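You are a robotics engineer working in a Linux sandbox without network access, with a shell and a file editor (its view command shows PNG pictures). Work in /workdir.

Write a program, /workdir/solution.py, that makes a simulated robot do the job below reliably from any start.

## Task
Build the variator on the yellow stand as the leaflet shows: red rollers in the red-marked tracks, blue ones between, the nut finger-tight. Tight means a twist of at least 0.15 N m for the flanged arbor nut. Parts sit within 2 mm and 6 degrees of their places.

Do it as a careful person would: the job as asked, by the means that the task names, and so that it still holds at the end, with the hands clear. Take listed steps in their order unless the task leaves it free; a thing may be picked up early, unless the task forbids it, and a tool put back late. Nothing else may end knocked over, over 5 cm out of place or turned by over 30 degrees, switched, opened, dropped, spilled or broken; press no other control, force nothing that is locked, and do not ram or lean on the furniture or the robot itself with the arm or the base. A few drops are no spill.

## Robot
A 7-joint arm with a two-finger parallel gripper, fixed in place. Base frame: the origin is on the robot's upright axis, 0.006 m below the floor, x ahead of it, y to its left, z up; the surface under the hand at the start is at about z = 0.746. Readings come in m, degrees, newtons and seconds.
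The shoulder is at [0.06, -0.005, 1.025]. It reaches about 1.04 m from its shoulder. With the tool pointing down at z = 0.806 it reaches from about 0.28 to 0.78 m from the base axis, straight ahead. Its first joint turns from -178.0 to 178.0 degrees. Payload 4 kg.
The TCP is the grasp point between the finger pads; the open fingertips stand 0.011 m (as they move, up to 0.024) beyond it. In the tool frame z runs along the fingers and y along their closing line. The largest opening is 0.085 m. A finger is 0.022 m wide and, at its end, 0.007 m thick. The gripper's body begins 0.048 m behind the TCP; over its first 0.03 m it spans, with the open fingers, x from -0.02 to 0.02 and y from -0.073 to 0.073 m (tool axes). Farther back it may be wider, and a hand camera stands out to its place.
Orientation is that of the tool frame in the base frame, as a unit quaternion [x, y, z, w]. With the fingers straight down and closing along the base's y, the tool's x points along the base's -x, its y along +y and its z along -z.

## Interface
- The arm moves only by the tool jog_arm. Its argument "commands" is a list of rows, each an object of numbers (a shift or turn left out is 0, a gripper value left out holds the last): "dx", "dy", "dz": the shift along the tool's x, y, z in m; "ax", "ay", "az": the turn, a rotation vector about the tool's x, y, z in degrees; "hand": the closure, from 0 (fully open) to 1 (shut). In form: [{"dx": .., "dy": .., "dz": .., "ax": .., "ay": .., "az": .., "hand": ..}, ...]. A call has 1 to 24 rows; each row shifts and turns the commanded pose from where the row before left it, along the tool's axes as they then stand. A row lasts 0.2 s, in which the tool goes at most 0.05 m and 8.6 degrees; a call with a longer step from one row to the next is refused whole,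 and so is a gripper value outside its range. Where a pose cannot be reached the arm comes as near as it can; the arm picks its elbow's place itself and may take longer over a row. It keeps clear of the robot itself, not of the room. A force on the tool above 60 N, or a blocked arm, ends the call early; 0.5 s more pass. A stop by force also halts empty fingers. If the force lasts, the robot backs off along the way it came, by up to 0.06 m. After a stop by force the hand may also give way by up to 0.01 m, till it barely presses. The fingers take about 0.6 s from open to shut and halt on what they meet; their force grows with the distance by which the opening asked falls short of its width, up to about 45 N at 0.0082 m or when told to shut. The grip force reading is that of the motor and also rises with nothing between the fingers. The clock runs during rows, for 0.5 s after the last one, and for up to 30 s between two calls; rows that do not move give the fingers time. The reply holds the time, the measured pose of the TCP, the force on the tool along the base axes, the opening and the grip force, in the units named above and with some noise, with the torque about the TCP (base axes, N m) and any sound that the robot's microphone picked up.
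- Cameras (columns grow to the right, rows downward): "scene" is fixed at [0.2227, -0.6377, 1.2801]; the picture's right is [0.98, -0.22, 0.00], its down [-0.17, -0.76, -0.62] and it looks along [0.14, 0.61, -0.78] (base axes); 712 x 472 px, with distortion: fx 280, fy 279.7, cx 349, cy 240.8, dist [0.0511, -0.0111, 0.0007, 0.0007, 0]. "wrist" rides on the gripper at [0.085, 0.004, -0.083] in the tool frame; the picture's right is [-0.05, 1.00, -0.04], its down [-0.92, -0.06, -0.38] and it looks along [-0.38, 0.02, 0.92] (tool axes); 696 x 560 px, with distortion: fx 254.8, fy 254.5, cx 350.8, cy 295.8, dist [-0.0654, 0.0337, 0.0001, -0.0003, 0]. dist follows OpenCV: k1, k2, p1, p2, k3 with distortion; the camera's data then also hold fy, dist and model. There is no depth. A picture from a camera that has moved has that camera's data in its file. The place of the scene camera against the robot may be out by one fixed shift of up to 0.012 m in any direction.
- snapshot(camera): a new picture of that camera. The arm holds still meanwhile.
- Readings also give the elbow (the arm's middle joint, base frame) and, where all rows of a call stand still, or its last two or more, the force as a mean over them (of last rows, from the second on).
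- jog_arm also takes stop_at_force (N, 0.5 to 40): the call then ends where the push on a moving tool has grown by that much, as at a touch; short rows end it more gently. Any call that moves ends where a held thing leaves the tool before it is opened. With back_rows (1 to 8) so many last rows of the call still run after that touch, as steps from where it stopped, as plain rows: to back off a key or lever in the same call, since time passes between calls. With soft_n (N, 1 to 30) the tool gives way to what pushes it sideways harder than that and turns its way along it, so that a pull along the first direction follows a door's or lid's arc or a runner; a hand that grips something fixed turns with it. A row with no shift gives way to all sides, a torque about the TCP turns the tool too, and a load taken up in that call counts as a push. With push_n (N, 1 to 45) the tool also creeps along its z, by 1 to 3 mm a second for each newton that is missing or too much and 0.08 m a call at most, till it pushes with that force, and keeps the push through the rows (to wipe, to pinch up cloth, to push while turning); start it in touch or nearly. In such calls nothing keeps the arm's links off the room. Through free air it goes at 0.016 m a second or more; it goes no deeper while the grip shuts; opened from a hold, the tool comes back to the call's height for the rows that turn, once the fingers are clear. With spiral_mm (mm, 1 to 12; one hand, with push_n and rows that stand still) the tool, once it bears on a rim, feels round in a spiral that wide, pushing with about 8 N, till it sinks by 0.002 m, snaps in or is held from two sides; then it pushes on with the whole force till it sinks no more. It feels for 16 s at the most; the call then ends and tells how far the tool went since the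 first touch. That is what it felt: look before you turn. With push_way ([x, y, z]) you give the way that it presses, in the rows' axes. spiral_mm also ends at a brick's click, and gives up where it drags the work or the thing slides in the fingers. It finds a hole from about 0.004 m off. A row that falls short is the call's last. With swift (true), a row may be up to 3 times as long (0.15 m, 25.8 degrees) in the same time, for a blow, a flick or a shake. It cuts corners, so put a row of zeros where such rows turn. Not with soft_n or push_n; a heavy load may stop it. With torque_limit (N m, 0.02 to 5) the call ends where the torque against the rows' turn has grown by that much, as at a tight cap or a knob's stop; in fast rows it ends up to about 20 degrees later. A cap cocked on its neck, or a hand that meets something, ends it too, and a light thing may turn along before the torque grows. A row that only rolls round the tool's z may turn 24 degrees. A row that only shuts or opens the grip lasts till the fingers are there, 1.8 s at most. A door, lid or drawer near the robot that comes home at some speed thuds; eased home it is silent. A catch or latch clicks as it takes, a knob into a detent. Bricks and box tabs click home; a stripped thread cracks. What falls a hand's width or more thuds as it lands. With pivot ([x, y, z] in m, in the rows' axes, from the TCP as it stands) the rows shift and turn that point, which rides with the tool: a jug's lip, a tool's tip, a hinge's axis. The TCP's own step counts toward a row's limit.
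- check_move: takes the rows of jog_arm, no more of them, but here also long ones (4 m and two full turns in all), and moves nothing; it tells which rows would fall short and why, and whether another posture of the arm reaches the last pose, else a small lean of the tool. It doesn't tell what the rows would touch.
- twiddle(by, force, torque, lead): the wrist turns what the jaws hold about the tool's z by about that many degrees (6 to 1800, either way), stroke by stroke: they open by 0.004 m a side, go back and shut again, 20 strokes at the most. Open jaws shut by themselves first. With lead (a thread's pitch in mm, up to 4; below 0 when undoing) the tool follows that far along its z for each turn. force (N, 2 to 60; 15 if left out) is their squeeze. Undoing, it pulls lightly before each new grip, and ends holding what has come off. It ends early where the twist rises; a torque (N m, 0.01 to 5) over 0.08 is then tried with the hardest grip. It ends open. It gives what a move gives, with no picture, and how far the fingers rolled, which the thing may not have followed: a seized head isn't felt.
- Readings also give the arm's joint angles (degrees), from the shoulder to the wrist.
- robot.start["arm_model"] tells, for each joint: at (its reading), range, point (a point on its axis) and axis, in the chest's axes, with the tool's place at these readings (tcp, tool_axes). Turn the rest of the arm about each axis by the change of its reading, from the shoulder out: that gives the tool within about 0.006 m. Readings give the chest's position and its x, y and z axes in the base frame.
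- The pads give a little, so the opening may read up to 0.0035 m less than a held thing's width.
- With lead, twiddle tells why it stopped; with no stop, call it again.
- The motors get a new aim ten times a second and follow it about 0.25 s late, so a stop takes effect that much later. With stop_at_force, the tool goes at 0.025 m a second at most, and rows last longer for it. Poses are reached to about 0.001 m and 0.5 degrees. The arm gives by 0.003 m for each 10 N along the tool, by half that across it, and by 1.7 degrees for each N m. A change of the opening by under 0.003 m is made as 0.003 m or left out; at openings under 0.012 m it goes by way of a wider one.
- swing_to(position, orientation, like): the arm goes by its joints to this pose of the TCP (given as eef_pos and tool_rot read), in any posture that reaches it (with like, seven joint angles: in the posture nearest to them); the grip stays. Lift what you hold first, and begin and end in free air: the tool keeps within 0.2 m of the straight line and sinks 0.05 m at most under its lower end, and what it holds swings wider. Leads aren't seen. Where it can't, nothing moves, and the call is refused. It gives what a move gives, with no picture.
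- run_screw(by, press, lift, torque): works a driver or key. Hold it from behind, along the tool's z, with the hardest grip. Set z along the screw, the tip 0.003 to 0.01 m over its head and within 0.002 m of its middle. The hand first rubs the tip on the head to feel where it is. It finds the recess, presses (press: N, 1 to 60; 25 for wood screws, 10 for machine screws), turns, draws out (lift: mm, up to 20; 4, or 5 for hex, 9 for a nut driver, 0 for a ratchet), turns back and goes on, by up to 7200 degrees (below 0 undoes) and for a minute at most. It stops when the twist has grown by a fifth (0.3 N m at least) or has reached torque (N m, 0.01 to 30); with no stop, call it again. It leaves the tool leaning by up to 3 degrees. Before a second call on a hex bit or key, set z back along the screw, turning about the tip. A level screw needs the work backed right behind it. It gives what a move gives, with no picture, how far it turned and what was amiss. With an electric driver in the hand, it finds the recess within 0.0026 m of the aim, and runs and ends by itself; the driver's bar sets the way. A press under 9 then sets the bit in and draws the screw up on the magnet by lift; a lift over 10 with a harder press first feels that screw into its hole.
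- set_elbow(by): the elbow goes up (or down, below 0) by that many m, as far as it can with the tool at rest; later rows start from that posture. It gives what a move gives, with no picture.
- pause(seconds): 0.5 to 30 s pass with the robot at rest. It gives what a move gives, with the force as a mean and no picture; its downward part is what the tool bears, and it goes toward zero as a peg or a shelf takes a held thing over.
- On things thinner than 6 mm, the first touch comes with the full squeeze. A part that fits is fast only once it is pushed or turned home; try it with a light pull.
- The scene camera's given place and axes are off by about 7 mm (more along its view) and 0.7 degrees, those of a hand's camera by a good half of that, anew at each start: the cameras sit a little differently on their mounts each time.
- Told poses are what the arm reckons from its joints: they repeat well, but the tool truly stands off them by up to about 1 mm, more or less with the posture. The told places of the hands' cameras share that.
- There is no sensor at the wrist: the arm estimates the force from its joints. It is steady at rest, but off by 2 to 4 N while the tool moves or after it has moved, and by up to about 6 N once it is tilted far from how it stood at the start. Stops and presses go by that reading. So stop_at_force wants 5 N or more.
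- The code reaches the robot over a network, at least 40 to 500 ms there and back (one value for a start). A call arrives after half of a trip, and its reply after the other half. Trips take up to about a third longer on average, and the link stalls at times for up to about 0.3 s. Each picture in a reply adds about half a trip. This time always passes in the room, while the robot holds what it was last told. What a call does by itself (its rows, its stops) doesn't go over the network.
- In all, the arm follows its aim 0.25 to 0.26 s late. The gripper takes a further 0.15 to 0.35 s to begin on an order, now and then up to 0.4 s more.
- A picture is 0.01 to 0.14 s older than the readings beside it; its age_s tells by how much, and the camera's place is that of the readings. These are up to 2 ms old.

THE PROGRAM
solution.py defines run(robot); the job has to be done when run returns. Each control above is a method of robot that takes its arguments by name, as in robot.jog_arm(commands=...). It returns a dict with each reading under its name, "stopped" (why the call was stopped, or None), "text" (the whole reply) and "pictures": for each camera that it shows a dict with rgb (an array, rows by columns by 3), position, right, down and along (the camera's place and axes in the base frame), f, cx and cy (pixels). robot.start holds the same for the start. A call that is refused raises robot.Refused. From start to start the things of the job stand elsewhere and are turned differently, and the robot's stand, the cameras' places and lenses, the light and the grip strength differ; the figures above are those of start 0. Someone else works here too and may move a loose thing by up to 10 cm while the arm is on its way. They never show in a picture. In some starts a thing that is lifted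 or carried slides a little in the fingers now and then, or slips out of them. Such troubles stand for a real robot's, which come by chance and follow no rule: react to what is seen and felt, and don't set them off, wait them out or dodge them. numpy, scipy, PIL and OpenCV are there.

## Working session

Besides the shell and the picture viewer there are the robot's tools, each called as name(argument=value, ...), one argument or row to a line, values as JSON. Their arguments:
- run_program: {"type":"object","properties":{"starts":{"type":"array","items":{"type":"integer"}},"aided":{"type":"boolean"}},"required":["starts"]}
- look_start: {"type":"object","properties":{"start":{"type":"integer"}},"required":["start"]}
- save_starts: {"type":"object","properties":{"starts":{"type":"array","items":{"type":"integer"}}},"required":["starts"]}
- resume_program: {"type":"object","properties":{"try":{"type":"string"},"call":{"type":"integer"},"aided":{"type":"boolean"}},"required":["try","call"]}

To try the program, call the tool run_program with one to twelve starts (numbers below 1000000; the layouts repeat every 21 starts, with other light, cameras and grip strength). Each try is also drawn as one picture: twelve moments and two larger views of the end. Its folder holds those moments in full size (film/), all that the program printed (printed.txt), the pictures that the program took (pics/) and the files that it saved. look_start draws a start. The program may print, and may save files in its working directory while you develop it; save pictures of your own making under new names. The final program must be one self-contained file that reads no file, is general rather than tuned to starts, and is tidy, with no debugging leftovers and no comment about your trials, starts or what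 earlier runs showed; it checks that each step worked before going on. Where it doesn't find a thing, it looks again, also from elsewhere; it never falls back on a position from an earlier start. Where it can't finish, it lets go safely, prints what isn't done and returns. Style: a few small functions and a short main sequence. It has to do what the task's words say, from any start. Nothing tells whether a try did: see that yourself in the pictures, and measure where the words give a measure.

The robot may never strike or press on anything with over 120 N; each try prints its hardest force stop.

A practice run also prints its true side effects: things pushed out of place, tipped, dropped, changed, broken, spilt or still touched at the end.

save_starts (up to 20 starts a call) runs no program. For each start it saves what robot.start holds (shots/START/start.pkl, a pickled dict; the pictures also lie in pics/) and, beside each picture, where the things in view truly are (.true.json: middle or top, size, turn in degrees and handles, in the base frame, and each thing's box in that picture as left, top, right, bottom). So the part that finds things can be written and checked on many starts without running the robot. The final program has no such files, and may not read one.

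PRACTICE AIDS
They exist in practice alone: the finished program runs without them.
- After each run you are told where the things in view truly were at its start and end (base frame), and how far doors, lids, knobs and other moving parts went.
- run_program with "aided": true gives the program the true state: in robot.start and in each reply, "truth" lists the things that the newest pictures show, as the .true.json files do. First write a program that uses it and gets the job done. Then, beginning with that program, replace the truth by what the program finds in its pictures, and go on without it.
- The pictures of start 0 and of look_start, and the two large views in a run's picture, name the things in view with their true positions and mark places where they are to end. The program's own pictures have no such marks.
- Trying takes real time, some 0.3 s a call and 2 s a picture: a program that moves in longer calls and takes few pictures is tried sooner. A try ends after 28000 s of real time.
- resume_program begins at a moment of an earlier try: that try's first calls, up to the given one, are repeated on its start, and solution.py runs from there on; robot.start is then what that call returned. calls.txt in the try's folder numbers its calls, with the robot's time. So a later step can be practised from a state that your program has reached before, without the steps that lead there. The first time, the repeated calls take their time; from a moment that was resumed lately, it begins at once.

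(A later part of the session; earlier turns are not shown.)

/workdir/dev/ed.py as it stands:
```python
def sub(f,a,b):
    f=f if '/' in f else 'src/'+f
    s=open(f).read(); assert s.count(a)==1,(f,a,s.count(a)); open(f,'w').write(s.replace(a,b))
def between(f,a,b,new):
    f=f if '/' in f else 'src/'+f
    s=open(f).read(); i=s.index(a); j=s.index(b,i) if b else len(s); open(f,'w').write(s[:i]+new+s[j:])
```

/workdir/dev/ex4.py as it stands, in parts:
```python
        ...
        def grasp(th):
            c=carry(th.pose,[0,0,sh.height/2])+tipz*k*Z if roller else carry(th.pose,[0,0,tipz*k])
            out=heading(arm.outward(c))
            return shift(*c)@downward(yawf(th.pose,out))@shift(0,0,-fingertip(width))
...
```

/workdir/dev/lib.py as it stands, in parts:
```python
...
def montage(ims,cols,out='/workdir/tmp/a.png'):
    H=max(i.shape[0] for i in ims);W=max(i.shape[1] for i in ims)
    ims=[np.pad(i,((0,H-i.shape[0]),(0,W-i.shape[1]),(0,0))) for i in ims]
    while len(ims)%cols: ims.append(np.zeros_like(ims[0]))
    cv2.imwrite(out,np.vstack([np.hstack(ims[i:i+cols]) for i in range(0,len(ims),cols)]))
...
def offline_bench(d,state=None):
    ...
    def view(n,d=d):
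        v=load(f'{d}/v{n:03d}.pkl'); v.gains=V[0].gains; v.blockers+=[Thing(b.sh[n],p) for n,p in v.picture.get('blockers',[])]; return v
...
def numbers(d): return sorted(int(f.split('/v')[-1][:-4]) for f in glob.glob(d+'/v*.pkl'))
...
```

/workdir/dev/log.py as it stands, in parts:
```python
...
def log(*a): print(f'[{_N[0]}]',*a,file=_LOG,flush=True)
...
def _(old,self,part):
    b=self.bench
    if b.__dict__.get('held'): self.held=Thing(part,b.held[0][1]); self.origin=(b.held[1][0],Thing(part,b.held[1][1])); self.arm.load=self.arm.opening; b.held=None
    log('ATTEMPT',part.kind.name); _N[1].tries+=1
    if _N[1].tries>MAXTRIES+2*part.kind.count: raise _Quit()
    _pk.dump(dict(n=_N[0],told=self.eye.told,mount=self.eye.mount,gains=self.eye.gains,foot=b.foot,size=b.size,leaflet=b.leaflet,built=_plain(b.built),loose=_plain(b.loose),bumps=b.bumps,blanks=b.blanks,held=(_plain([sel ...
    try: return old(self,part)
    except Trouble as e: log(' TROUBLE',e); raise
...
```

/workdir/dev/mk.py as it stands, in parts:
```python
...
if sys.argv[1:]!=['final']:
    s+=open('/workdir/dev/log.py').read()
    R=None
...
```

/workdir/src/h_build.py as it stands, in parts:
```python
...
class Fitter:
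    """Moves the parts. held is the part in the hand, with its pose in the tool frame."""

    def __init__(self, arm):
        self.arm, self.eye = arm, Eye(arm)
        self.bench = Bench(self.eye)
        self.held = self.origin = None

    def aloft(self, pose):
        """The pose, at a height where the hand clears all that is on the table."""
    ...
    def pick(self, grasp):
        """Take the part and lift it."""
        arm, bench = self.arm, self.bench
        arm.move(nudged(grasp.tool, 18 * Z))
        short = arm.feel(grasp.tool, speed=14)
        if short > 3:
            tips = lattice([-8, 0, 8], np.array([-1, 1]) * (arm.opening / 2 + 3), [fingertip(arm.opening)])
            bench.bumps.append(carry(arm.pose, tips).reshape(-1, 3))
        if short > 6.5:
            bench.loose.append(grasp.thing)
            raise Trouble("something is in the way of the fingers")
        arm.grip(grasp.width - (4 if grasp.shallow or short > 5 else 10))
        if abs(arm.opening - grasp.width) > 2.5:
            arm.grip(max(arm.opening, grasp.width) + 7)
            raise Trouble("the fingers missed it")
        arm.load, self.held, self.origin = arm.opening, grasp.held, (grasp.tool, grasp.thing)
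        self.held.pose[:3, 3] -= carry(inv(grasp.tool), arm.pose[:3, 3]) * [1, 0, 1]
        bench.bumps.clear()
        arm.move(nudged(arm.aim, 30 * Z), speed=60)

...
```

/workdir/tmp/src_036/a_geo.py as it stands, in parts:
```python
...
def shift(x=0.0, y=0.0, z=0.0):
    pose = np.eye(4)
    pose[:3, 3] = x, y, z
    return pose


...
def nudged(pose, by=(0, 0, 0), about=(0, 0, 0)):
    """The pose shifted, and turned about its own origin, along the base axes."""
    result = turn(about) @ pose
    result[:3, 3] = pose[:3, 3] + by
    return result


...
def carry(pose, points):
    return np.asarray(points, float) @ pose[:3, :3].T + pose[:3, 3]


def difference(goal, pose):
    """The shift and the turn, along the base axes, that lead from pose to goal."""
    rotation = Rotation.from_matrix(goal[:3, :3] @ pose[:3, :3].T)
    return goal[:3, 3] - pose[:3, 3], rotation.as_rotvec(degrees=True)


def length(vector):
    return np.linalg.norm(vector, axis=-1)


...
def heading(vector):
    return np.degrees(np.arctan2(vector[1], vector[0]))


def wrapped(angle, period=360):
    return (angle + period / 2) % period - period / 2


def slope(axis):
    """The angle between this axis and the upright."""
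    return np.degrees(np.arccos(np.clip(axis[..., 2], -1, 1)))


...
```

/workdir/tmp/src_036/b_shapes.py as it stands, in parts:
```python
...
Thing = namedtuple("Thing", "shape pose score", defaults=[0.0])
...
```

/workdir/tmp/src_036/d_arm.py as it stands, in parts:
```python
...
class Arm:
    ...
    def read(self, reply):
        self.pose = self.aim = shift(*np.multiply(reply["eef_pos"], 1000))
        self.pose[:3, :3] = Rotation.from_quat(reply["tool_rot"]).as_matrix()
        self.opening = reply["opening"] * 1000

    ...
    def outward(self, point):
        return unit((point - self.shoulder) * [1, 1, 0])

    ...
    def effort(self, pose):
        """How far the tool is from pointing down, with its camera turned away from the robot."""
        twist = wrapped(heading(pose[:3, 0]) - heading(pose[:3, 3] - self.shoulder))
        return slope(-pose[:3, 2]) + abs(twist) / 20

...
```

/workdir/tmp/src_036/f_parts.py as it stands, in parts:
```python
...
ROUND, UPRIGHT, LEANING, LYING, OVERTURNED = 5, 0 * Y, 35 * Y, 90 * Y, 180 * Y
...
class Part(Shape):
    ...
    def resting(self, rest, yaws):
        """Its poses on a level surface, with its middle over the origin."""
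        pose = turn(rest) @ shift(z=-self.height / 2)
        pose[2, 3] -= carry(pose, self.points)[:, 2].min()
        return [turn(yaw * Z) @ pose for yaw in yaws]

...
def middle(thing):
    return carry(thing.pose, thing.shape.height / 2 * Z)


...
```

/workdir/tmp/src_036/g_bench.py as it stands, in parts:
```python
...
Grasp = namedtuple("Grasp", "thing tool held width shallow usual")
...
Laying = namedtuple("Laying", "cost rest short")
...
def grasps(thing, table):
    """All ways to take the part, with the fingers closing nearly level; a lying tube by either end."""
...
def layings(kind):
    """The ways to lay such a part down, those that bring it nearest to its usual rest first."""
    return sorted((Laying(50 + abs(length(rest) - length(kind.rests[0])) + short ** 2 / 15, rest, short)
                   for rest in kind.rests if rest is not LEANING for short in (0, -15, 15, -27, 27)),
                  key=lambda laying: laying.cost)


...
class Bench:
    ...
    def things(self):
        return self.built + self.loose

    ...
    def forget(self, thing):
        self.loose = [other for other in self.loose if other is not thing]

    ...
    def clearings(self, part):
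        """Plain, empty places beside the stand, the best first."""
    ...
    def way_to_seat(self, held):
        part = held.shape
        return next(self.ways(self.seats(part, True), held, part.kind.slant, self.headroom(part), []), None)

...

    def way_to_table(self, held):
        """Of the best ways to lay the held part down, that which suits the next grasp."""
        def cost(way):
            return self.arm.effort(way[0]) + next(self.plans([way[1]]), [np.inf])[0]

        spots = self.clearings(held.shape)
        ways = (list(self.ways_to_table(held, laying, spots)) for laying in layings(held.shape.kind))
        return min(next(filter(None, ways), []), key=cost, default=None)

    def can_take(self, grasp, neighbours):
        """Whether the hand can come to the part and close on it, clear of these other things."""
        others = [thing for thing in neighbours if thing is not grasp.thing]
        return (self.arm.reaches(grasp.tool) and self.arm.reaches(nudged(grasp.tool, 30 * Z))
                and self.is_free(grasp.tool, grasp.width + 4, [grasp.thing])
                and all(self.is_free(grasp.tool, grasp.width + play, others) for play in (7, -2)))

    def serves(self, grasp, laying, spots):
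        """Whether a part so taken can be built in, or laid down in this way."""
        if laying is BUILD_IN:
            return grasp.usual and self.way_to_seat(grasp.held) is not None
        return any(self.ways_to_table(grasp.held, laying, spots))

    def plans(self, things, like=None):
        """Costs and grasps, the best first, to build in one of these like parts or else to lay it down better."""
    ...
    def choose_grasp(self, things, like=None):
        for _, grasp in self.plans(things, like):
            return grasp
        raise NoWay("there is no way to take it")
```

run_program(
  starts=[106,109,111,112,114],
  aided=true,
)

```text
start 106: the program ran to its end; ended at 1040 s after 558 calls; force stops 0; side effects: none; picture: runs/037_start106/film.png
truly, at the start (base frame, m): finned drive face middle [0.805, -0.294, 0.768], turned -87.0 degrees; brass shim middle [0.263, -0.517, 0.764], turned 31.0 degrees; long sliding boss middle [0.569, -0.271, 0.773], turned 129.0 degrees; movable drive face middle [0.631, -0.37, 0.773], turned -128.0 degrees; red weight roller middle [0.27, -0.562, 0.763], turned -63.0 degrees; blue weight roller middle [0.328, -0.685, 0.763], turned 25.0 degrees; red weight roller middle [0.278, -0.664, 0.763], turned 46.0 degrees; blue weight roller middle [0.24, -0.619, 0.763], turned 50.0 degrees; notched ramp plate middle [0.676, -0.194, 0.77], turned 142.0 degrees; slide guide middle [0.309, -0.461, 0.752], turned 132.0 degrees; slide guide middle [0.37, -0.565, 0.761], turned -165.0 degrees; short spacer collar middle [0.319, -0.527, 0.76], turned -51.0 degrees; arbor washer middle [0.185, -0.624, 0.764], turned -142.0 degrees; flanged arbor nut middle [0.232, -0.684, 0.761], turned 2.0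 degrees
truly, at the end (base frame, m): finned drive face middle [0.501, -0.507, 0.782], turned -112.0 degrees; movable drive face middle [0.5, -0.507, 0.816], turned -148.0 degrees; notched ramp plate middle [0.5, -0.507, 0.83], turned 92.0 degrees; slide guide middle [0.464, -0.529, 0.83], turned -148.0 degrees; slide guide middle [0.538, -0.527, 0.83], turned -28.0 degrees; slide guide middle [0.499, -0.463, 0.83], turned 92.0 degrees; arbor washer middle [0.501, -0.507, 0.849], turned -110.0 degrees; flanged arbor nut middle [0.5, -0.507, 0.856], turned -111.0 degrees; variator arbor middle [0.5, -0.507, 0.804], turned -148.0 degrees; pulley board middle [0.656, -0.281, 0.76], turned -151.0 degrees; variator leaflet middle [0.65, -0.69, 0.878], turned -136.0 degrees; roller board middle [0.288, -0.626, 0.756], turned -126.0 degrees
The variator is built and its nut is tight.

start 109: the program ran to its end; ended at 1506 s after 680 calls; force stops 0; side effects: none; picture: runs/037_start109/film.png
truly, at the start (base frame, m): finned drive face middle [0.733, -0.237, 0.757], turned 68.0 degrees; brass shim middle [0.196, -0.505, 0.752], turned -135.0 degrees; long sliding boss middle [0.498, -0.245, 0.762], turned 149.0 degrees; movable drive face middle [0.55, -0.362, 0.762], turned 151.0 degrees; red weight roller middle [0.19, -0.652, 0.751], turned 144.0 degrees; blue weight roller middle [0.261, -0.602, 0.751], turned 161.0 degrees; red weight roller middle [0.211, -0.612, 0.751], turned -114.0 degrees; blue weight roller middle [0.279, -0.666, 0.751], turned 133.0 degrees; red weight roller middle [0.232, -0.681, 0.751], turned 52.0 degrees; blue weight roller middle [0.291, -0.623, 0.751], turned -68.0 degrees; notched ramp plate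 middle [0.579, -0.108, 0.758], turned -129.0 degrees; slide guide middle [0.251, -0.76, 0.74], turned 173.0 degrees; slide guide middle [0.111, -0.554, 0.749], turned -23.0 degrees; slide guide middle [0.124, -0.567, 0.749], turned -143.0 degrees; short spacer collar middle [0.361, -0.586, 0.739], turned -34.0 degrees; arbor washer middle [0.096, -0.597, 0.752], turned 51.0 degrees
truly, at the end (base frame, m): finned drive face middle [0.361, -0.452, 0.77], turned 33.0 degrees; movable drive face middle [0.36, -0.452, 0.805], turned 104.0 degrees; notched ramp plate middle [0.36, -0.452, 0.821], turned -137.0 degrees; slide guide middle [0.465, -0.513, 0.739], turned 135.0 degrees; slide guide middle [0.328, -0.484, 0.82], turned -137.0 degrees; slide guide middle [0.403, -0.465, 0.82], turned -16.0 degrees; short spacer collar middle [0.361, -0.452, 0.833], turned -28.0 degrees; arbor washer middle [0.36, -0.453, 0.84], turned 75.0 degrees; flanged arbor nut middle [0.361, -0.452, 0.847], turned -100.0 degrees; variator arbor middle [0.361, -0.452, 0.793], turned -131.0 degrees; variator leaflet middle [0.545, -0.664, 0.866], turned -137.0 degrees; pulley board middle [0.576, -0.198, 0.748], turned -139.0 degrees; roller board middle [0.2, -0.621, 0.744], turned -138.0 degrees
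SKIPPED slide guide
The variator is built and its nut is tight.

start 111: the program ran to its end; ended at 1097 s after 559 calls; force stops 0; side effects: none; picture: runs/037_start111/film.png
truly, at the start (base frame, m): finned drive face middle [0.695, -0.235, 0.766], turned 87.0 degrees; brass shim middle [0.202, -0.533, 0.761], turned -129.0 degrees; long sliding boss middle [0.427, -0.203, 0.771], turned -169.0 degrees; movable drive face middle [0.456, -0.316, 0.771], turned -4.0 degrees; red weight roller middle [0.352, -0.647, 0.76], turned -105.0 degrees; blue weight roller middle [0.28, -0.597, 0.76], turned 51.0 degrees; red weight roller middle [0.132, -0.579, 0.76], turned -108.0 degrees; blue weight roller middle [0.294, -0.668, 0.76], turned -133.0 degrees; red weight roller middle [0.311, -0.763, 0.749], turned 140.0 degrees; blue weight roller middle [0.235, -0.684, 0.76], turned -128.0 degrees; notched ramp plate middle [0.539, -0.145, 0.768], turned -9.0 degrees; slide guide middle [0.254, -0.662, 0.758], turned 33.0 degrees; slide guide middle [0.175, -0.578, 0.758], turned 55.0 degrees; slide guide middle [0.189, -0.503, 0.758], turned 13.0 degrees; short spacer collar middle [0.243, -0.735, 0.757], turned -101.0 degrees; arbor washer middle [0.118, -0.64, 0.761], turned 48.0 degrees
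truly, at the end (base frame, m): finned drive face middle [0.404, -0.488, 0.78], turned 53.0 degrees; movable drive face middle [0.404, -0.488, 0.815], turned -24.0 degrees; notched ramp plate middle [0.404, -0.487, 0.83], turned -24.0 degrees; slide guide middle [0.368, -0.514, 0.829], turned -144.0 degrees; slide guide middle [0.4, -0.443, 0.829], turned 96.0 degrees; slide guide middle [0.444, -0.506, 0.829], turned -24.0 degrees; short spacer collar middle [0.404, -0.488, 0.842], turned -82.0 degrees; arbor washer middle [0.404, -0.488, 0.849], turned 77.0 degrees; flanged arbor nut middle [0.404, -0.488, 0.856], turned -109.0 degrees; variator arbor middle [0.404, -0.488, 0.802], turned -139.0 degrees; roller board middle [0.225, -0.646, 0.753], turned -128.0 degrees; pulley board middle [0.533, -0.237, 0.757], turned -142.0 degrees; variator leaflet middle [0.607, -0.659, 0.875], turned -143.0 degrees
The variator is built and its nut is tight.

start 112: the program ran to its end; ended at 1230 s after 585 calls; force stops 0; side effects: none; picture: runs/037_start112/film.png
truly, at the start (base frame, m): finned drive face middle [0.677, -0.282, 0.769], turned -111.0 degrees; brass shim middle [0.166, -0.579, 0.766], turned -125.0 degrees; long sliding boss middle [0.417, -0.362, 0.775], turned -44.0 degrees; movable drive face middle [0.532, -0.399, 0.775], turned 133.0 degrees; red weight roller middle [0.192, -0.757, 0.765], turned 75.0 degrees; blue weight roller middle [0.233, -0.662, 0.765], turned 46.0 degrees; red weight roller middle [0.17, -0.699, 0.765], turned -88.0 degrees; blue weight roller middle [0.285, -0.692, 0.765], turned -123.0 degrees; red weight roller middle [0.191, -0.672, 0.765], turned -27.0 degrees; blue weight roller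 middle [0.25, -0.706, 0.765], turned -31.0 degrees; notched ramp plate middle [0.5, -0.226, 0.772], turned -164.0 degrees; slide guide middle [0.149, -0.65, 0.764], turned -29.0 degrees; slide guide middle [0.221, -0.567, 0.755], turned 137.0 degrees; slide guide middle [0.192, -0.859, 0.755], turned 152.0 degrees; short spacer collar middle [0.245, -0.615, 0.763], turned 92.0 degrees; arbor washer middle [0.076, -0.671, 0.766], turned -122.0 degrees
truly, at the end (base frame, m): finned drive face middle [0.346, -0.545, 0.784], turned 174.0 degrees; movable drive face middle [0.346, -0.545, 0.817], turned 78.0 degrees; notched ramp plate middle [0.346, -0.545, 0.831], turned -163.0 degrees; slide guide middle [0.377, -0.573, 0.83], turned -42.0 degrees; slide guide middle [0.355, -0.504, 0.83], turned 77.0 degrees; slide guide middle [0.306, -0.557, 0.83], turned -163.0 degrees; short spacer collar middle [0.346, -0.545, 0.842], turned 100.0 degrees; arbor washer middle [0.346, -0.545, 0.849], turned -100.0 degrees; flanged arbor nut middle [0.346, -0.545, 0.856], turned 0.0 degrees; variator arbor middle [0.346, -0.545, 0.805], turned -154.0 degrees; pulley board middle [0.519, -0.311, 0.762], turned -126.0 degrees; roller board middle [0.175, -0.687, 0.759], turned -134.0 degrees; variator leaflet middle [0.515, -0.805, 0.881], turned -127.0 degrees
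The variator is built and its nut is tight.

start 114: the program ran to its end; ended at 1009 s after 527 calls; force stops 0; side effects: none; picture: runs/037_start114/film.png
truly, at the start (base frame, m): finned drive face middle [0.755, -0.1, 0.763], turned -64.0 degrees; brass shim middle [0.359, -0.41, 0.758], turned -138.0 degrees; long sliding boss middle [0.574, -0.131, 0.768], turned -4.0 degrees; movable drive face middle [0.664, -0.198, 0.768], turned 62.0 degrees; red weight roller middle [0.303, -0.439, 0.757], turned 95.0 degrees; blue weight roller middle [0.428, -0.575, 0.757], turned -115.0 degrees; red weight roller middle [0.454, -0.546, 0.757], turned 88.0 degrees; blue weight roller middle [0.457, -0.476, 0.757], turned -124.0 degrees; red weight roller middle [0.452, -0.618, 0.757], turned 76.0 degrees; blue weight roller middle [0.377, -0.531, 0.757], turned -114.0 degrees; notched ramp plate middle [0.652, -0.012, 0.765], turned -129.0 degrees; slide guide middle [0.467, -0.513, 0.755], turned -123.0 degrees; slide guide middle [0.406, -0.513, 0.755], turned -80.0 degrees; slide guide middle [0.344, -0.381, 0.755], turned 47.0 degrees; short spacer collar middle [0.335, -0.577, 0.754], turned 51.0 degrees; arbor washer middle [0.279, -0.52, 0.758], turned -127.0 degrees
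truly, at the end (base frame, m): finned drive face middle [0.566, -0.386, 0.776], turned -95.0 degrees; movable drive face middle [0.566, -0.385, 0.811], turned 0.0 degrees; notched ramp plate middle [0.566, -0.385, 0.827], turned -121.0 degrees; slide guide middle [0.543, -0.423, 0.826], turned -121.0 degrees; slide guide middle [0.61, -0.386, 0.826], turned -1.0 degrees; slide guide middle [0.544, -0.346, 0.826], turned 119.0 degrees; short spacer collar middle [0.566, -0.385, 0.839], turned 76.0 degrees; arbor washer middle [0.566, -0.386, 0.846], turned -103.0 degrees; flanged arbor nut middle [0.566, -0.385, 0.853], turned 94.0 degrees; variator arbor middle [0.566, -0.385, 0.799], turned -118.0 degrees; roller board middle [0.385, -0.521, 0.75], turned -126.0 degrees; variator leaflet middle [0.742, -0.513, 0.872], turned -127.0 degrees; pulley board middle [0.66, -0.104, 0.754], turned -133.0 degrees
The variator is built and its nut is tight.
```

```bash
cd /workdir; python3 dev/sum.py 037 | cut -c1-190 | head -120
```

```text
== 037_start106
   k 0.954 stand 671
   finned face: [34] grasp finned face 1.02 [ 805.3 -293.6 23.4] r801 t0 truth[-0.4 0.5 0.6] t0 | tilt 20 yaw -1 w 29.0 0s
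   blue roller: [291] TROUBLE it cannot be built in as it is held
   [291] LAY_DOWN
   [298] grasp blue roller 0.00 [ 469.9 -392.4 12.4] r567 t90 truth[-77.4 86.1 -56.3] t13 | tilt 0 yaw 89 w 13.4 0s
   ramp plate: [340] TEXT swing_to ['heard: thud', 'stopped: the held thing left the tool']
   [340] SEEK
   [347] look_for ramp plate 7s 1.11 [ 567. -357. 14.] t0
   nut: [539] RUN_DOWN
   [558] END cpu 205 mem 320 spin 0.6 | The variator is built and its nut is tight.
== 037_start109
   k 0.984 stand 543
   shim: [81] insert [33.4, 24.8, 25.3, -3.3]
   red roller: [214] TEXT jog_arm ['heard: thud', 'stopped in row 5: the held thing left the tool']
   [214] SEEK
   [221] look_for red roller 4s 1.09 [ 224. -668. 17.] t0
   [221] grasp red roller 1.09 [ 224.2 -668.4 17.5] r688 t0 | tilt -25 yaw 82 w 17.3 12s
   [228] grasp red roller 1.04 [ 223.5 -668. 16.9] r688 t0 truth[0.6 0.1 0.1] t90 | tilt -25 yaw 82 w 17.3 9s
   [232] TROUBLE it cannot be built in as it is held
   [232] LAY_DOWN
   [233] REFUSED swing_to it found no way there; nothing moved
   [240] grasp red roller 0.00 [ 444.9 -536.4 12.7] r660 t90 truth[-104.2 21.6 -58.9] t38 | tilt 0 yaw 9 w 13.8 0s
   blue roller: [329] TROUBLE it is not where it was seen
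   [329] SEEK
   [337] look_for blue roller 5s 1.12 [ 180. -578. 18.] t90
   ramp plate: [395] insert [13.5, 13.6, 12.9, 15.0, 8.4, 8.4, 1.6]
   slide guide: [415] TROUBLE it cannot be built in as it is held
   [415] LAY_DOWN
   [422] grasp slide guide 0.00 [ 420.8 -556.1 10.9] r663 t0 truth[203.9 169.8 3.4] t0 | tilt 0 yaw -33 w 15.7 0s
   [486] grasp slide guide 1.22 [ 251.8 -760.4 7.1] r784 t0 truth[-0.2 0.8 -0.5] t0 | tilt 15 yaw -22 w 11.2 0s
   [490] TROUBLE it cannot be built in as it is held
   [490] LAY_DOWN
   [492] TEXT swing_to ['heard: thud', 'stopped: the held thing left the tool']
   [492] SEEK
   [499] look_for slide guide 24s 1.01 [ 376. -556. 6.] t90
   [510] TROUBLE it cannot be built in as it is held
   [510] LAY_DOWN
   [517] grasp slide guide 0.00 [ 464.6 -512.3 9.6] r653 t90 truth[-31.8 93.5 3.1] t90 | tilt 0 yaw 7 w 15.7 0s
   [529] TROUBLE it cannot be built in as it is held
   [529] LAY_DOWN
   [536] grasp slide guide 0.00 [ 464.6 -512.3 9.6] r653 t90 truth[ 0. -0.5 3.1] t90 | tilt 0 yaw 7 w 15.7 0s
   [548] TROUBLE it cannot be built in as it is held
   [548] LAY_DOWN
   [555] grasp slide guide 0.00 [ 464.6 -512.3 9.6] r653 t90 truth[ 0.7 -1.2 3.1] t90 | tilt 0 yaw 7 w 15.7 0s
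   [567] TROUBLE it cannot be built in as it is held
   [567] SKIPPED slide guide
   [567] LAY_DOWN
   nut: [649] insert [3.1, 2.3]
   [657] RUN_DOWN
   [679] END cpu 272 mem 328 spin -1.5 | SKIPPED slide guide
The variator is built and its nut is tight.
== 037_start111
   k 0.988 stand 597
   red roller: [203] grasp red roller 1.24 [ 311.1 -761.7 8.8] r802 t0 truth[-0.6 0.6 1.4] t90 | tilt -25 yaw 130 w 17.4 8s
   [211] grasp red roller 1.17 [ 310.2 -762.4 7.9] r802 t0 truth[0. 1. 0.2] t90 | tilt -25 yaw 132 w 17.4 2s
   [213] TROUBLE something is in the way of the fingers
   [213] grasp red roller 1.17 [ 310.2 -762.4 7.9] r802 t0 truth[-0.8 -0.2 0.6] t90 | tilt -25 yaw -133 w 17.4 1s
   [221] grasp red roller 1.23 [ 311.3 -763. 7.3] r803 t0 truth[ 0.1 -0.2 -0.5] t90 | tilt -25 yaw -139 w 17.4 1s
   [225] TROUBLE it cannot be built in as it is held
   [225] LAY_DOWN
   [226] REFUSED swing_to it found no way there; nothing moved
   [226] REFUSED swing_to it found no way there; nothing moved
   [233] grasp red roller 0.00 [ 344.9 -384.5 12.7] r479 t90 truth[ 83.5 -43.1 -59.1] t23 | tilt 0 yaw -37 w 13.8 0s
   nut: [538] RUN_DOWN
   [557] END cpu 221 mem 321 spin -3.3 | The variator is built and its nut is tight.
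== 037_start112
   k 0.928 stand 615
   red roller: [147] TROUBLE it is not where it was seen
   [147] SEEK
   [155] look_for red roller 4s 0.80 [ 99. -663. 22.] t90
   [162] grasp red roller 1.12 [ 96.7 -661.8 16.7] r663 t90 truth[ 1.4 -0.2 -0.4] t170 | tilt 45 yaw -88 w 13.0 0s
   [170] grasp red roller 1.21 [ 95.6 -662.9 15.7] r664 t90 truth[ 1.4 0.8 -2. ] t170 | tilt 45 yaw -86 w 13.0 0s
   [204] insert [13.0, 13.0, 13.0, 13.0, 13.0, 11.4, 12.8, 12.9, 12.8, 13.0, 13.2, -2.1]
   blue roller: [285] face [-0.3 -0.1 0.1] [ 0. -0. -3.] 0.98 err -0.3 spin -5.6
   ramp plate: [369] register [-0.6 1.1 0.4]
   slide guide: [444] grasp slide guide 1.10 [ 192.5 -859.7 7.1] r870 t0 truth[-0.2 0.8 -0.2] t0 | tilt 45 yaw -38 w 10.6 0s
   [448] TROUBLE it cannot be built in as it is held
   [448] LAY_DOWN
   [455] grasp slide guide 0.00 [ 286.4 -441.2 10.5] r496 t0 truth[417.8 94.4 3.4] t0 | tilt 0 yaw -27 w 14.8 0s
   collar: [491] grasp collar 0.93 [ 245.1 -613.6 12.8] r641 t0 truth[ 1.3 0.5 -2.3] t0 | tilt -0 yaw -2 w 24.1 0s
   [500] hold [-1.1 0. -0.2] [ 0.2 -4.1 -6. ] 0.51 truth[ 1.9 0.9 -2. ] t1
   nut: [566] RUN_DOWN
   [585] END cpu 198 mem 320 spin -7.8 | The variator is built and its nut is tight.
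== 037_start114
   k 0.983 stand 636
   nut: [508] RUN_DOWN
   [527] END cpu 202 mem 328 spin -1.4 | The variator is built and its nut is tight.
```

```bash
cd /workdir && dev/lg 037_start109 | sed -n '/^\[499\]/,/^\[560\]/p' | cut -c1-200 | head -40; cat tmp/t14.py; ls runs/037_start109/state5*
```

```text
[499] look_for slide guide 24s 1.01 [ 376. -556. 6.] t90 
[499] grasp slide guide 1.01 [ 376.3 -556.2 5.9] r640 t90 | tilt -15 yaw -30 w 15.7 0s
[506] grasp slide guide 1.05 [ 376.3 -556.6 7.1] r640 t90 truth[-0.6 0.3 0.6] t90 | tilt 0 yaw -31 w 15.7 0s
[510] TROUBLE it cannot be built in as it is held
[510] ATTEMPT slide guide
[510] LAY_DOWN
[517] grasp slide guide 0.00 [ 464.6 -512.3 9.6] r653 t90 truth[-31.8 93.5 3.1] t90 | tilt 0 yaw 7 w 15.7 0s
[525] grasp slide guide 1.11 [ 465. -511.5 6.4] r652 t90 truth[ 0.3 0.4 -0.1] t90 | tilt 0 yaw 7 w 15.7 0s
[529] TROUBLE it cannot be built in as it is held
[529] ATTEMPT slide guide
[529] LAY_DOWN
[536] grasp slide guide 0.00 [ 464.6 -512.3 9.6] r653 t90 truth[ 0. -0.5 3.1] t90 | tilt 0 yaw 7 w 15.7 0s
[544] grasp slide guide 1.12 [ 466.1 -512.4 6.6] r654 t90 truth[-0.4 -0.2 0. ] t90 | tilt 0 yaw 7 w 15.7 0s
[548] TROUBLE it cannot be built in as it is held
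[548] ATTEMPT slide guide
[548] LAY_DOWN
[555] grasp slide guide 0.00 [ 464.6 -512.3 9.6] r653 t90 truth[ 0.7 -1.2 3.1] t90 | tilt 0 yaw 7 w 15.7 0s
[563] grasp slide guide 1.16 [ 464.9 -512.2 6.3] r653 t90 truth[-0.1 -0.3 -0.3] t90 | tilt 0 yaw 7 w 15.7 0s
[567] TROUBLE it cannot be built in as it is held
[567] ATTEMPT slide guide
[567] SKIPPED slide guide
[567] LAY_DOWN
[575] ATTEMPT collar
[575] grasp collar 0.89 [ 361.3 -586.5 6.5] r659 t0 | tilt 0 yaw -2 w 25.6 0s
[582] grasp collar 1.15 [ 361.4 -586.4 6.3] r659 t0 truth[-0.5 0.2 -0.3] t0 | tilt -0 yaw -4 w 25.6 0s
[591] register [ 0. 0.4 -0.3]
[591] face [0.3 0. 0.2] [0. 0. 1.3] 0.78 err -0.7 spin -1.6
[591] hold [-0.6 0. 0.1] [ 0.1 -1.2 0. ] 1.00 truth[-0. -0.1 -1.6] t0
[593] insert [-0.2]
[601] confirm [ 0.5 0.3 -0.3] 0.85 truth[-0.3 0. 0.7] t0 
[601] ATTEMPT washer
[601] grasp washer 1.06 [ 96.5 -597.9 19. ] r599 t0 | tilt -0 yaw 2 w 27.6 0s
[609] grasp washer 1.05 [ 97. -598.1 19.5] r599 t0 truth[-0.1 0. -0.1] t0 | tilt 0 yaw 1 w 27.6 0s
[618] register [-0. 0.1 0.1]
[618] face [-0.1 -0. 0.2] [-0. 0. -0.1] 0.79 err -0.6 spin -1.7
[618] hold [-0.2 -0. 0. ] [ 0.1 -0.2 0. ] 0.71 truth[ 0.5 0.8 -0.4] t0
[620] insert [-1.5]
[628] confirm [-0. -0.3 -0.2] 0.81 truth[-0.7 -0.5 0.7] t0 
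[628] ATTEMPT nut
[628] grasp nut 0.99 [ 157.2 -661.1 15.5] r668 t0 | tilt 0 yaw 28 w 18.7 0s
exec(open('/workdir/dev/lib.py').read())
rng=np.random.default_rng(int(sys.argv[1]))
d=sys.argv[2]; b=offline_bench(d,27); b.face=1; b.red_track=30; b.built.append(Thing(b.parts[3], b.seats(b.parts[3])[0]))
for name in ('nut',):
    p=b.sh[name]; home=[t for t in b.loose if t.shape is p][0]; b.forget(home)
    for rest in p.kind.rests[1:]:
      for rep in range(2):
        if rest is LEANING: continue
        while True:
            c=np.r_[middle(home)[:2]+rng.uniform(-80,80,2),b.foot[2]]
            if all(length((middle(t)-c)[:2])>t.shape.radius+p.radius+5 for t in b.things()): break
        t=Thing(p,shift(*c)@p.resting(rest,[rng.uniform(0,360)])[0]); row=[]; t0=time.time()
        for i in range(5):
            try: g=b.choose_grasp([t])
            except NoWay: row.append('NOWAY'); break
            held=Thing(p,inv(g.tool)@t.pose); tilt=lambda T:round(np.degrees(np.arcsin(T[2,0])))
            if g.usual and b.way_to_seat(held) is not None: row.append('seat'); break
            tool,t=b.way_to_table(held)
            tips=carry(tool,[[x,0,fingertip(g.width)] for x in (-11,11)])[:,2].min()
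            row.append(f'w{g.width:.0f} {tilt(g.tool)}>{tilt(tool)} gap{outline(Thing(p,tool@held.pose))[:,2].min()-tips:.0f} t{slope(t.pose[:3,2]):.0f} |')
        print(name,rest,f'r{length((c-b.arm.shoulder)[:2]):.0f}',*row,f'{time.time()-t0:.0f}s',flush=True)
runs/037_start109/state510.pkl
runs/037_start109/state529.pkl
runs/037_start109/state548.pkl
runs/037_start109/state575.pkl
```

```bash
cd /workdir && cat > tmp/t22.py <<'EOF'
exec(open('dev/lib.py').read())
d='runs/037_start109'; b=offline_bench(d,529); p=b.sh['slide guide']
t=Thing(p,b.held[1][1]); print(t.pose.round(2), b.foot, carry(inv(b.leaflet),b.foot), carry(inv(b.leaflet),middle(t)))
print([ (round(l.cost),l.rest,l.short) for l in layings(p.kind)][:12])
S=b.clearings(p); print([(s.round(),carry(inv(b.leaflet),s).round(),round(length((s-b.arm.shoulder)[:2]))) for s in S])
tilt=lambda T:round(np.degrees(np.arcsin(T[2,0])))
for g in grasps(t,b.foot[2]):
    print(round(g.width),tilt(g.tool),round(wrapped(heading(g.tool[:,0])-heading(b.arm.outward(middle(t))))),b.can_take(g,b.things()),b.can_take(g,[]),[int(b.serves(g,l,S)) for l in layings(p.kind)[:5]],end=' | ') if abs(tilt(g.tool))>=25 else 0
V=[b.view(n) for n in numbers(d) if 492<n<=499]
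montage([V[0].rgb[:,:,::-1],V[1].rgb[:,:,::-1]],2)
EOF
python3 tmp/t22.py
```

```text
[[   0.      0.7     0.71  460.12]
 [  -0.      0.71   -0.7  -506.7 ]
 [  -1.      0.      0.    738.91]
 [   0.      0.      0.      1.  ]] [ 360.99 -452.51  732.46] [-121.07 -186.67    0.  ] [-157.65  -72.78    6.44]
[(50, array([0., 0., 0.]), 0), (65, array([0., 0., 0.]), -15), (65, array([0., 0., 0.]), 15), (99, array([0., 0., 0.]), -27), (99, array([0., 0., 0.]), 27), (140, array([ 0., 90.,  0.]), 0), (140, array([ -0., -90.,  -0.]), 0), (140, array([90.,  0.,  0.]), 0), (140, array([-90.,  -0.,  -0.]), 0), (155, array([ 0., 90.,  0.]), -15), (155, array([ 0., 90.,  0.]), 15), (155, array([ -0., -90.,  -0.]), -15)]
[(array([ 421., -556.,  732.]), array([-95., -70.,   0.]), 663), (array([ 446., -537.,  732.]), array([-126.,  -67.,    0.]), 661), (array([ 465., -512.,  732.]), array([-157.,  -72.,    0.]), 653)]
16 -30 7 False False [0, 0, 1, 0, 1] | 16 -25 7 False False [0, 0, 1, 0, 1] | 16 25 7 False True [0, 0, 0, 0, 0] | 16 30 7 False True [0, 0, 0, 0, 0] | 16 45 7 False False [0, 0, 0, 0, 0] | 16 -30 -173 False True [0, 0, 0, 0, 0] | 16 -25 -173 False True [0, 0, 0, 0, 0] | 16 25 -173 False False [0, 0, 0, 0, 0] | 16 30 -173 False False [0, 0, 0, 1, 0] | 16 45 -173 False False [0, 1, 0, 1, 0] | 14 -30 -83 False True [0, 0, 0, 0, 0] | 14 -25 -83 False True [0, 0, 0, 0, 0] | 14 25 -83 True True [0, 0, 0, 0, 0] | 14 30 -83 True True [0, 0, 0, 0, 0] | 14 45 -83 True True [0, 0, 0, 0, 0] | 14 -30 97 True True [0, 0, 0, 0, 0] | 14 -25 97 True True [0, 0, 0, 0, 0] | 14 25 97 False True [0, 0, 0, 0, 0] | 14 30 97 False True [0, 0, 0, 0, 0] | 14 45 97 False True [0, 0, 0, 0, 0] | 
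```

View /workdir/tmp/a.png

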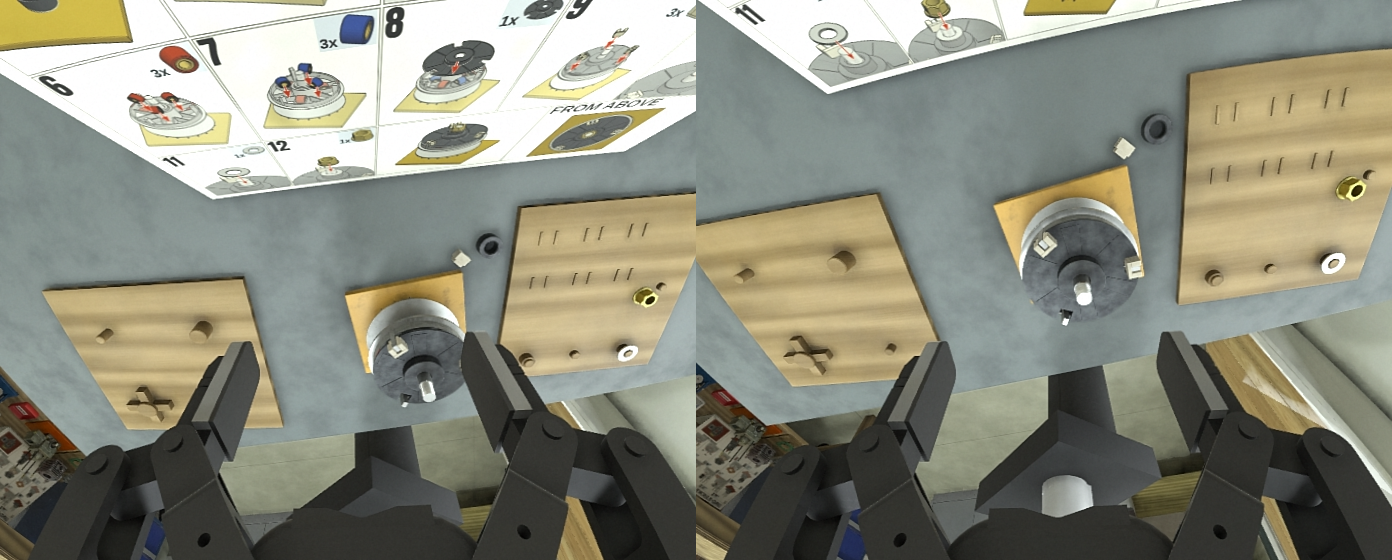

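```bash
cd /workdir && cat > dev/regrasp_test.py <<'EOF'
exec(open('/workdir/dev/lib.py').read())
cv2.setNumThreads(1)
ds={}
for d in sorted(glob.glob('runs/03[3567]*')):
    if 'ATTEMPT nut' in open(d+'/log.txt').read(): ds[int(d.split('start')[1])%21]=d
names=sys.argv[3].split(',') if len(sys.argv)>3 else ['slide guide']
tilt=lambda T:round(np.degrees(np.arcsin(T[2,0])))
for lay,d in sorted(ds.items())[int(sys.argv[1])::int(sys.argv[2])]:
  for name in names:
    rng=np.random.default_rng(lay); t0=time.time()
    n=[int(l.split()[0][1:-1]) for l in open(d+'/log.txt') if 'ATTEMPT '+name in l][0]
    b=offline_bench(d,n); p=b.sh[name]; home=[t for t in b.loose if t.shape is p][0]; b.forget(home); out=[]
    for rest in p.kind.rests[1:]:
        if rest is LEANING: continue
        while True:
            c=np.r_[(middle(home)[:2]*2+b.foot[:2])/3+rng.uniform(-60,60,2),b.foot[2]]
            if all(length((middle(t)-c)[:2])>t.shape.radius+p.radius+5 for t in b.things()): break
        t=Thing(p,shift(*c)@p.resting(rest,[rng.uniform(0,360)])[0]); row=[]
        for i in range(5):
            try: g=b.choose_grasp([t])
            except NoWay: row.append('NOWAY'); break
            if g.usual and b.way_to_seat(g.held) is not None: break
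            w=b.way_to_table(g.held)
            if w is None: row.append('NOTABLE'); break
            tool,t=w; short=length(difference(t.pose,tool@g.held.pose)[1])
            row.append(f'{slope(t.pose[:3,2]):.0f}'+(f'~{short:.0f}' if short>1 else '')); t=Thing(p,nudged(t.pose,-4*Z))
        else: row.append('LOOP')
        out.append('>'.join(row))
    print(lay,name[:6],[(round(length(s-b.foot)),-round(carry(inv(b.leaflet),s)[1])) for s in b.clearings(p)],' | '.join(out),f'{time.time()-t0:.0f}s',flush=True)
EOF
(timeout 560 python3 dev/regrasp_test.py 0 2 > tmp/r0.txt 2>&1 &  timeout 560 python3 dev/regrasp_test.py 1 2 > tmp/r1.txt 2>&1; wait); sort -n tmp/r0.txt tmp/r1.txt | cut -c1-200
```

```text
1 slide  [(119, 257), (119, 260), (119, 246)] 0~15 | 0~27 | 90>0~15 | 90>0~15 | 90~15>0~15 17s
2 slide  [(120, 244), (120, 245), (120, 234)] 0~27 | 90>0~15 | 0~15 | 90>0~15 | 90~15>0~15 15s
4 slide  [(120, 70), (120, 67), (120, 72)] 90>0~15 | 0~15 | 0~15 | 0~15 | 90~15>90>0~15 12s
5 slide  [(119, 290), (119, 304), (119, 84)] 0~15 | 90>0~15 | 90>0~15 | 0~15 | 90~15>90>0~15 23s
6 slide  [(120, 282), (120, 283), (120, 274)] 0~15 | 90>0~15 | 0~15 | 0~15 | 90~15>0~15 10s
7 slide  [(119, 307), (119, 315), (119, 291)] 90>0~15 | 90>0~15 | 0~15 | 0~15 | 90~15>0~15 17s
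8 slide  [(120, 273), (120, 261), (120, 277)] 90>0~15 | 0~15 | 0~15 | 0~15 | 90~15>0~15 14s
9 slide  [(120, 241), (120, 232), (120, 241)] 0~15 | 90>0~15 | 90>0~15 | 90>0~15 | 90~27>0~15 19s
10 slide  [(120, 316), (120, 359), (120, 166)] 90>0~15 | 0~15 | 0~27 | 90>0~15 | 90~15>0~15 17s
11 slide  [(120, 267), (120, 271), (120, 267)] 0~15 | 0~15 | 90>0~15 | 90>0~15 | 90~15>0~15 15s
12 slide  [(120, 265), (120, 272), (120, 250)] 90>0~15 | 90>0~15 | 90>0~15 | 90>0~15 | 90~15>0~15 24s
13 slide  [(119, 256), (119, 255), (119, 249)] 0~15 | 0~15 | 0~15 | 0~15 | 90~15>0~15 7s
14 slide  [(119, 244), (119, 241), (119, 239)] 90>0~15 | 0~15 | 90>0~15 | 0~27 | 90~15>0~15 21s
15 slide  [(119, 177), (119, 98), (119, 83)] 0~27 | 0~15 | 0~15 | 0~27 | 90~15>90>0~15 15s
16 slide  [(119, 213), (119, 208), (119, 176)] 90>0~15 | 0~15 | 0~27 | 90>0~15>0 | 90~15>0~15 18s
17 slide  [(120, 287), (120, 73), (120, 266)] 0~15 | 0~15 | 90>0~15 | 0~27 | 90~15>90>0~15 11s
18 slide  [(119, 284), (119, 271), (119, 289)] 90>0~15 | 90>0~15 | 90>0~15 | 90>0~15 | 90~15>0~15>0 27s
19 slide  [(120, 242), (120, 251), (120, 225)] 0~15 | 0~15 | 0~27 | 0~15 | 90~15>0~15 7s
```

```bash
cd /workdir && cat > tmp/e.py <<'EOF'
exec(open('dev/ed.py').read())
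sub('src/g_bench.py','Laying(50 + abs(length(rest)','Laying(50 + 2 * abs(length(rest)')
EOF
python3 tmp/e.py; cat > tmp/t23.py <<'EOF'
exec(open('dev/lib.py').read())
d='runs/037_start109'; b=offline_bench(d,529); p=b.sh['slide guide']
tilt=lambda T:round(np.degrees(np.arcsin(T[2,0])))
c=np.r_[middle(Thing(p,b.held[1][1]))[:2],b.foot[2]]
for rest in p.kind.rests[1:]:
  for yaw in (0,70,135,200):
    t=Thing(p,shift(*c)@p.resting(rest,[yaw])[0]); row=[]
    for i in range(5):
        g=b.choose_grasp([t])
        if g.usual and b.way_to_seat(g.held) is not None: break
        tool,t=b.way_to_table(g.held); short=length(difference(t.pose,tool@g.held.pose)[1])
        row.append(f'w{g.width:.0f} {tilt(g.tool)}/{tilt(tool)} {slope(t.pose[:3,2]):.0f}'+(f'~{short:.0f}' if short>1 else '')); t=Thing(p,nudged(t.pose,-4*Z))
    else: row.append('LOOP')
    print(rest,yaw,row)
EOF
python3 tmp/t23.py
```

```text
[ 0. 90.  0.] 0 ['w16 0/0 90', 'w16 0/0 90', 'w16 0/0 90', 'w16 0/0 90', 'w16 0/0 90', 'LOOP']
[ 0. 90.  0.] 70 ['w14 0/0 90', 'w16 -25/50 0~15']
[ 0. 90.  0.] 135 ['w16 0/0 90', 'w16 0/0 90', 'w16 0/0 90', 'w16 0/0 90', 'w16 0/0 90', 'LOOP']
[ 0. 90.  0.] 200 ['w14 0/0 90', 'w16 -25/50 0~15']
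[ -0. -90.  -0.] 0 ['w16 0/0 90', 'w16 0/0 90', 'w16 0/0 90', 'w16 0/0 90', 'w16 0/0 90', 'LOOP']
[ -0. -90.  -0.] 70 ['w14 0/0 90', 'w16 -25/50 0~15']
[ -0. -90.  -0.] 135 ['w16 0/0 90', 'w16 0/0 90', 'w16 0/0 90', 'w16 0/0 90', 'w16 0/0 90', 'LOOP']
[ -0. -90.  -0.] 200 ['w16 -25/50 0~15']
[90.  0.  0.] 0 ['w14 0/0 90', 'w11 -25/50 0~15']
[90.  0.  0.] 70 ['w11 0/0 90', 'w11 0/0 90', 'w11 0/0 90', 'w11 0/0 90', 'w11 0/0 90', 'LOOP']
[90.  0.  0.] 135 ['w11 -25/50 0~15']
[90.  0.  0.] 200 ['w11 0/0 90', 'w11 0/0 90', 'w11 0/0 90', 'w11 0/0 90', 'w11 0/0 90', 'LOOP']
[-90.  -0.  -0.] 0 ['w14 0/0 90', 'w11 -25/50 0~15']
[-90.  -0.  -0.] 70 ['w11 0/0 90', 'w11 0/0 90', 'w11 0/0 90', 'w11 0/0 90', 'w11 0/0 90', 'LOOP']
[-90.  -0.  -0.] 135 ['w14 0/0 90', 'w11 -25/50 0~15']
[-90.  -0.  -0.] 200 ['w11 0/0 90', 'w11 0/0 90', 'w11 0/0 90', 'w11 0/0 90', 'w11 0/0 90', 'LOOP']
[  0. 180.   0.] 0 ['w16 0/0 180', 'w11 -25/50 90~15', 'w14 0/0 90', 'w11 -25/50 0~15']
[  0. 180.   0.] 70 ['w11 0/0 180', 'w16 -30/45 90~15', 'w14 0/0 90', 'w16 -25/50 0~15']
[  0. 180.   0.] 135 ['w11 -25/50 90~15', 'w14 0/0 90', 'w11 -25/50 0~15']
[  0. 180.   0.] 200 ['w16 -30/45 90~15', 'w14 0/0 90', 'w16 -25/50 0~15']
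```

```bash
cd /workdir && cat > tmp/e.py <<'EOF'
exec(open('dev/ed.py').read())
sub('src/g_bench.py','''that which suits the next grasp."""
        def cost(way):
            return self.arm.effort(way[0]) + next(self.plans([way[1]]), [np.inf])[0]
''','''that which suits the next grasp or else turns it most."""
        def cost(way):
            tool, laid = way
            change = length(difference(tool, self.arm.pose)[1])
            return self.arm.effort(tool) + next(self.plans([laid]), [2000])[0] * (1 - change / 1000)
''')
sub('tmp/t23.py','tool,t=b.way','b.arm.pose=g.tool; tool,t=b.way')
sub('dev/regrasp_test.py','w=b.way_to_table','b.arm.pose=g.tool; w=b.way_to_table')
EOF
python3 tmp/e.py; python3 tmp/t23.py
```

```text
[ 0. 90.  0.] 0 ['w16 0/0 90', 'w14 0/0 90', 'w16 -25/50 0~15']
[ 0. 90.  0.] 70 ['w14 0/0 90', 'w16 -25/50 0~15']
[ 0. 90.  0.] 135 ['w16 0/0 90', 'w14 0/0 90', 'w16 -25/50 0~15']
[ 0. 90.  0.] 200 ['w14 0/0 90', 'w16 -25/50 0~15']
[ -0. -90.  -0.] 0 ['w16 0/0 90', 'w14 0/0 90', 'w16 -25/50 0~15']
[ -0. -90.  -0.] 70 ['w14 0/0 90', 'w16 -25/50 0~15']
[ -0. -90.  -0.] 135 ['w16 0/0 90', 'w14 0/0 90', 'w16 -25/50 0~15']
[ -0. -90.  -0.] 200 ['w16 -25/50 0~15']
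[90.  0.  0.] 0 ['w14 0/0 90', 'w11 -25/50 0~15']
[90.  0.  0.] 70 ['w11 0/0 90', 'w14 0/0 90', 'w11 -25/50 0~15']
[90.  0.  0.] 135 ['w11 -25/50 0~15']
[90.  0.  0.] 200 ['w11 0/0 90', 'w11 0/0 90', 'w11 0/0 90', 'w11 0/0 90', 'w11 0/0 90', 'LOOP']
[-90.  -0.  -0.] 0 ['w14 0/0 90', 'w11 -25/50 0~15']
[-90.  -0.  -0.] 70 ['w11 0/0 90', 'w14 0/0 90', 'w11 -25/50 0~15']
[-90.  -0.  -0.] 135 ['w14 0/0 90', 'w11 -25/50 0~15']
[-90.  -0.  -0.] 200 ['w11 0/0 90', 'w11 0/0 90', 'w11 0/0 90', 'w11 0/0 90', 'w11 0/0 90', 'LOOP']
[  0. 180.   0.] 0 ['w16 0/0 180', 'w11 -25/50 90~15', 'w14 0/0 90', 'w11 -25/50 0~15']
[  0. 180.   0.] 70 ['w11 0/0 180', 'w16 -30/45 90~15', 'w14 0/0 90', 'w16 -25/50 0~15']
[  0. 180.   0.] 135 ['w11 -25/50 90~15', 'w14 0/0 90', 'w11 -25/50 0~15']
[  0. 180.   0.] 200 ['w16 -30/45 90~15', 'w14 0/0 90', 'w16 -25/50 0~15']
```

```bash
cd /workdir && cat > tmp/e.py <<'EOF'
exec(open('dev/ed.py').read())
between('src/g_bench.py','    def way_to_table(self, held):','        spots = self.clearings(held.shape)','''    def way_to_table(self, held, taken):
        """Of the best ways to lay the held part down, that which suits the next grasp.

        Where none does, it is the one least like the ways it lay when it was taken in these grasps.
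        """
        def cost(way):
            tool, laid = way
            novelty = min(length(difference(laid.pose, grasp.thing.pose)[1]) for grasp in taken)
            return self.arm.effort(tool) + next(self.plans([laid]), [2000])[0] * (1 - novelty / 1000)

''')
sub('src/h_build.py','''        self.held = self.origin = None
''','''        self.held, self.taken = None, []
''')
sub('src/h_build.py','''"""Moves the parts. held is the part in the hand, with its pose in the tool frame."""''','''"""Moves the parts. held is the part in the hand, posed in the tool frame; taken lists the grasps so far."""''')
sub('src/h_build.py','''        arm.load, self.held, self.origin = arm.opening, grasp.held, (grasp.tool, grasp.thing)
''','''        arm.load, self.held = arm.opening, grasp.held
        self.taken.append(grasp)
''')
sub('src/h_build.py','''        arm, bench = self.arm, self.bench
        tool, laid = bench.way_to_table(self.held) or self.origin
''','''        arm, bench, last = self.arm, self.bench, self.taken[-1]
        tool, laid = bench.way_to_table(self.held, self.taken[-3:]) or (last.tool, last.thing)
''')
sub('tmp/t23.py','b.arm.pose=g.tool; tool,t=b.way_to_table(g.held)','G=(G if i else [])+[g]; tool,t=b.way_to_table(g.held,G[-3:])')
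sub('dev/regrasp_test.py','b.arm.pose=g.tool; w=b.way_to_table(g.held)','G=(G if i else [])+[g]; w=b.way_to_table(g.held,G[-3:])')
sub('dev/log.py','self.origin=(b.held[1][0],Thing(part,b.held[1][1]))','self.taken=[Grasp(Thing(part,b.held[1][1]),b.held[1][0],self.held,0,0,0)]')
sub('dev/log.py','(self.origin[0],self.origin[1].pose)','(self.taken[-1].tool,self.taken[-1].thing.pose)')
EOF
cat dev/ed.py; python3 tmp/e.py; grep -n "def way_to_table" -A16 src/g_bench.py; grep -n origin src/h_build.py dev/[fx]_*.py; python3 tmp/t23.py | awk '{print NF}' | tr '\n' ' '; python3 tmp/t23.py | grep -c LOOP
```

```text
def sub(f,a,b):
    f=f if '/' in f else 'src/'+f
    s=open(f).read(); assert s.count(a)==1,(f,a,s.count(a)); open(f,'w').write(s.replace(a,b))
def between(f,a,b,new):
    f=f if '/' in f else 'src/'+f
    s=open(f).read(); i=s.index(a); j=s.index(b,i) if b else len(s); open(f,'w').write(s[:i]+new+s[j:])
248:    def way_to_table(self, held, taken):
249-        """Of the best ways to lay the held part down, that which suits the next grasp.
250-
251-        Where none does, it is the one least like the ways it lay when it was taken in these grasps.
252-        """
253-        def cost(way):
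254-            tool, laid = way
255-            novelty = min(length(difference(laid.pose, grasp.thing.pose)[1]) for grasp in taken)
256-            return self.arm.effort(tool) + next(self.plans([laid]), [2000])[0] * (1 - novelty / 1000)
257-
258-        spots = self.clearings(held.shape)
259-        ways = (list(self.ways_to_table(held, laying, spots)) for laying in layings(held.shape.kind))
260-        return min(next(filter(None, ways), []), key=cost, default=None)
261-
262-    def can_take(self, grasp, neighbours):
263-        """Whether the hand can come to the part and close on it, clear of these other things."""
264-        others = [thing for thing in neighbours if thing is not grasp.thing]
14 11 14 11 14 11 14 8 10 13 7 16 10 13 10 16 17 17 14 14 0
```

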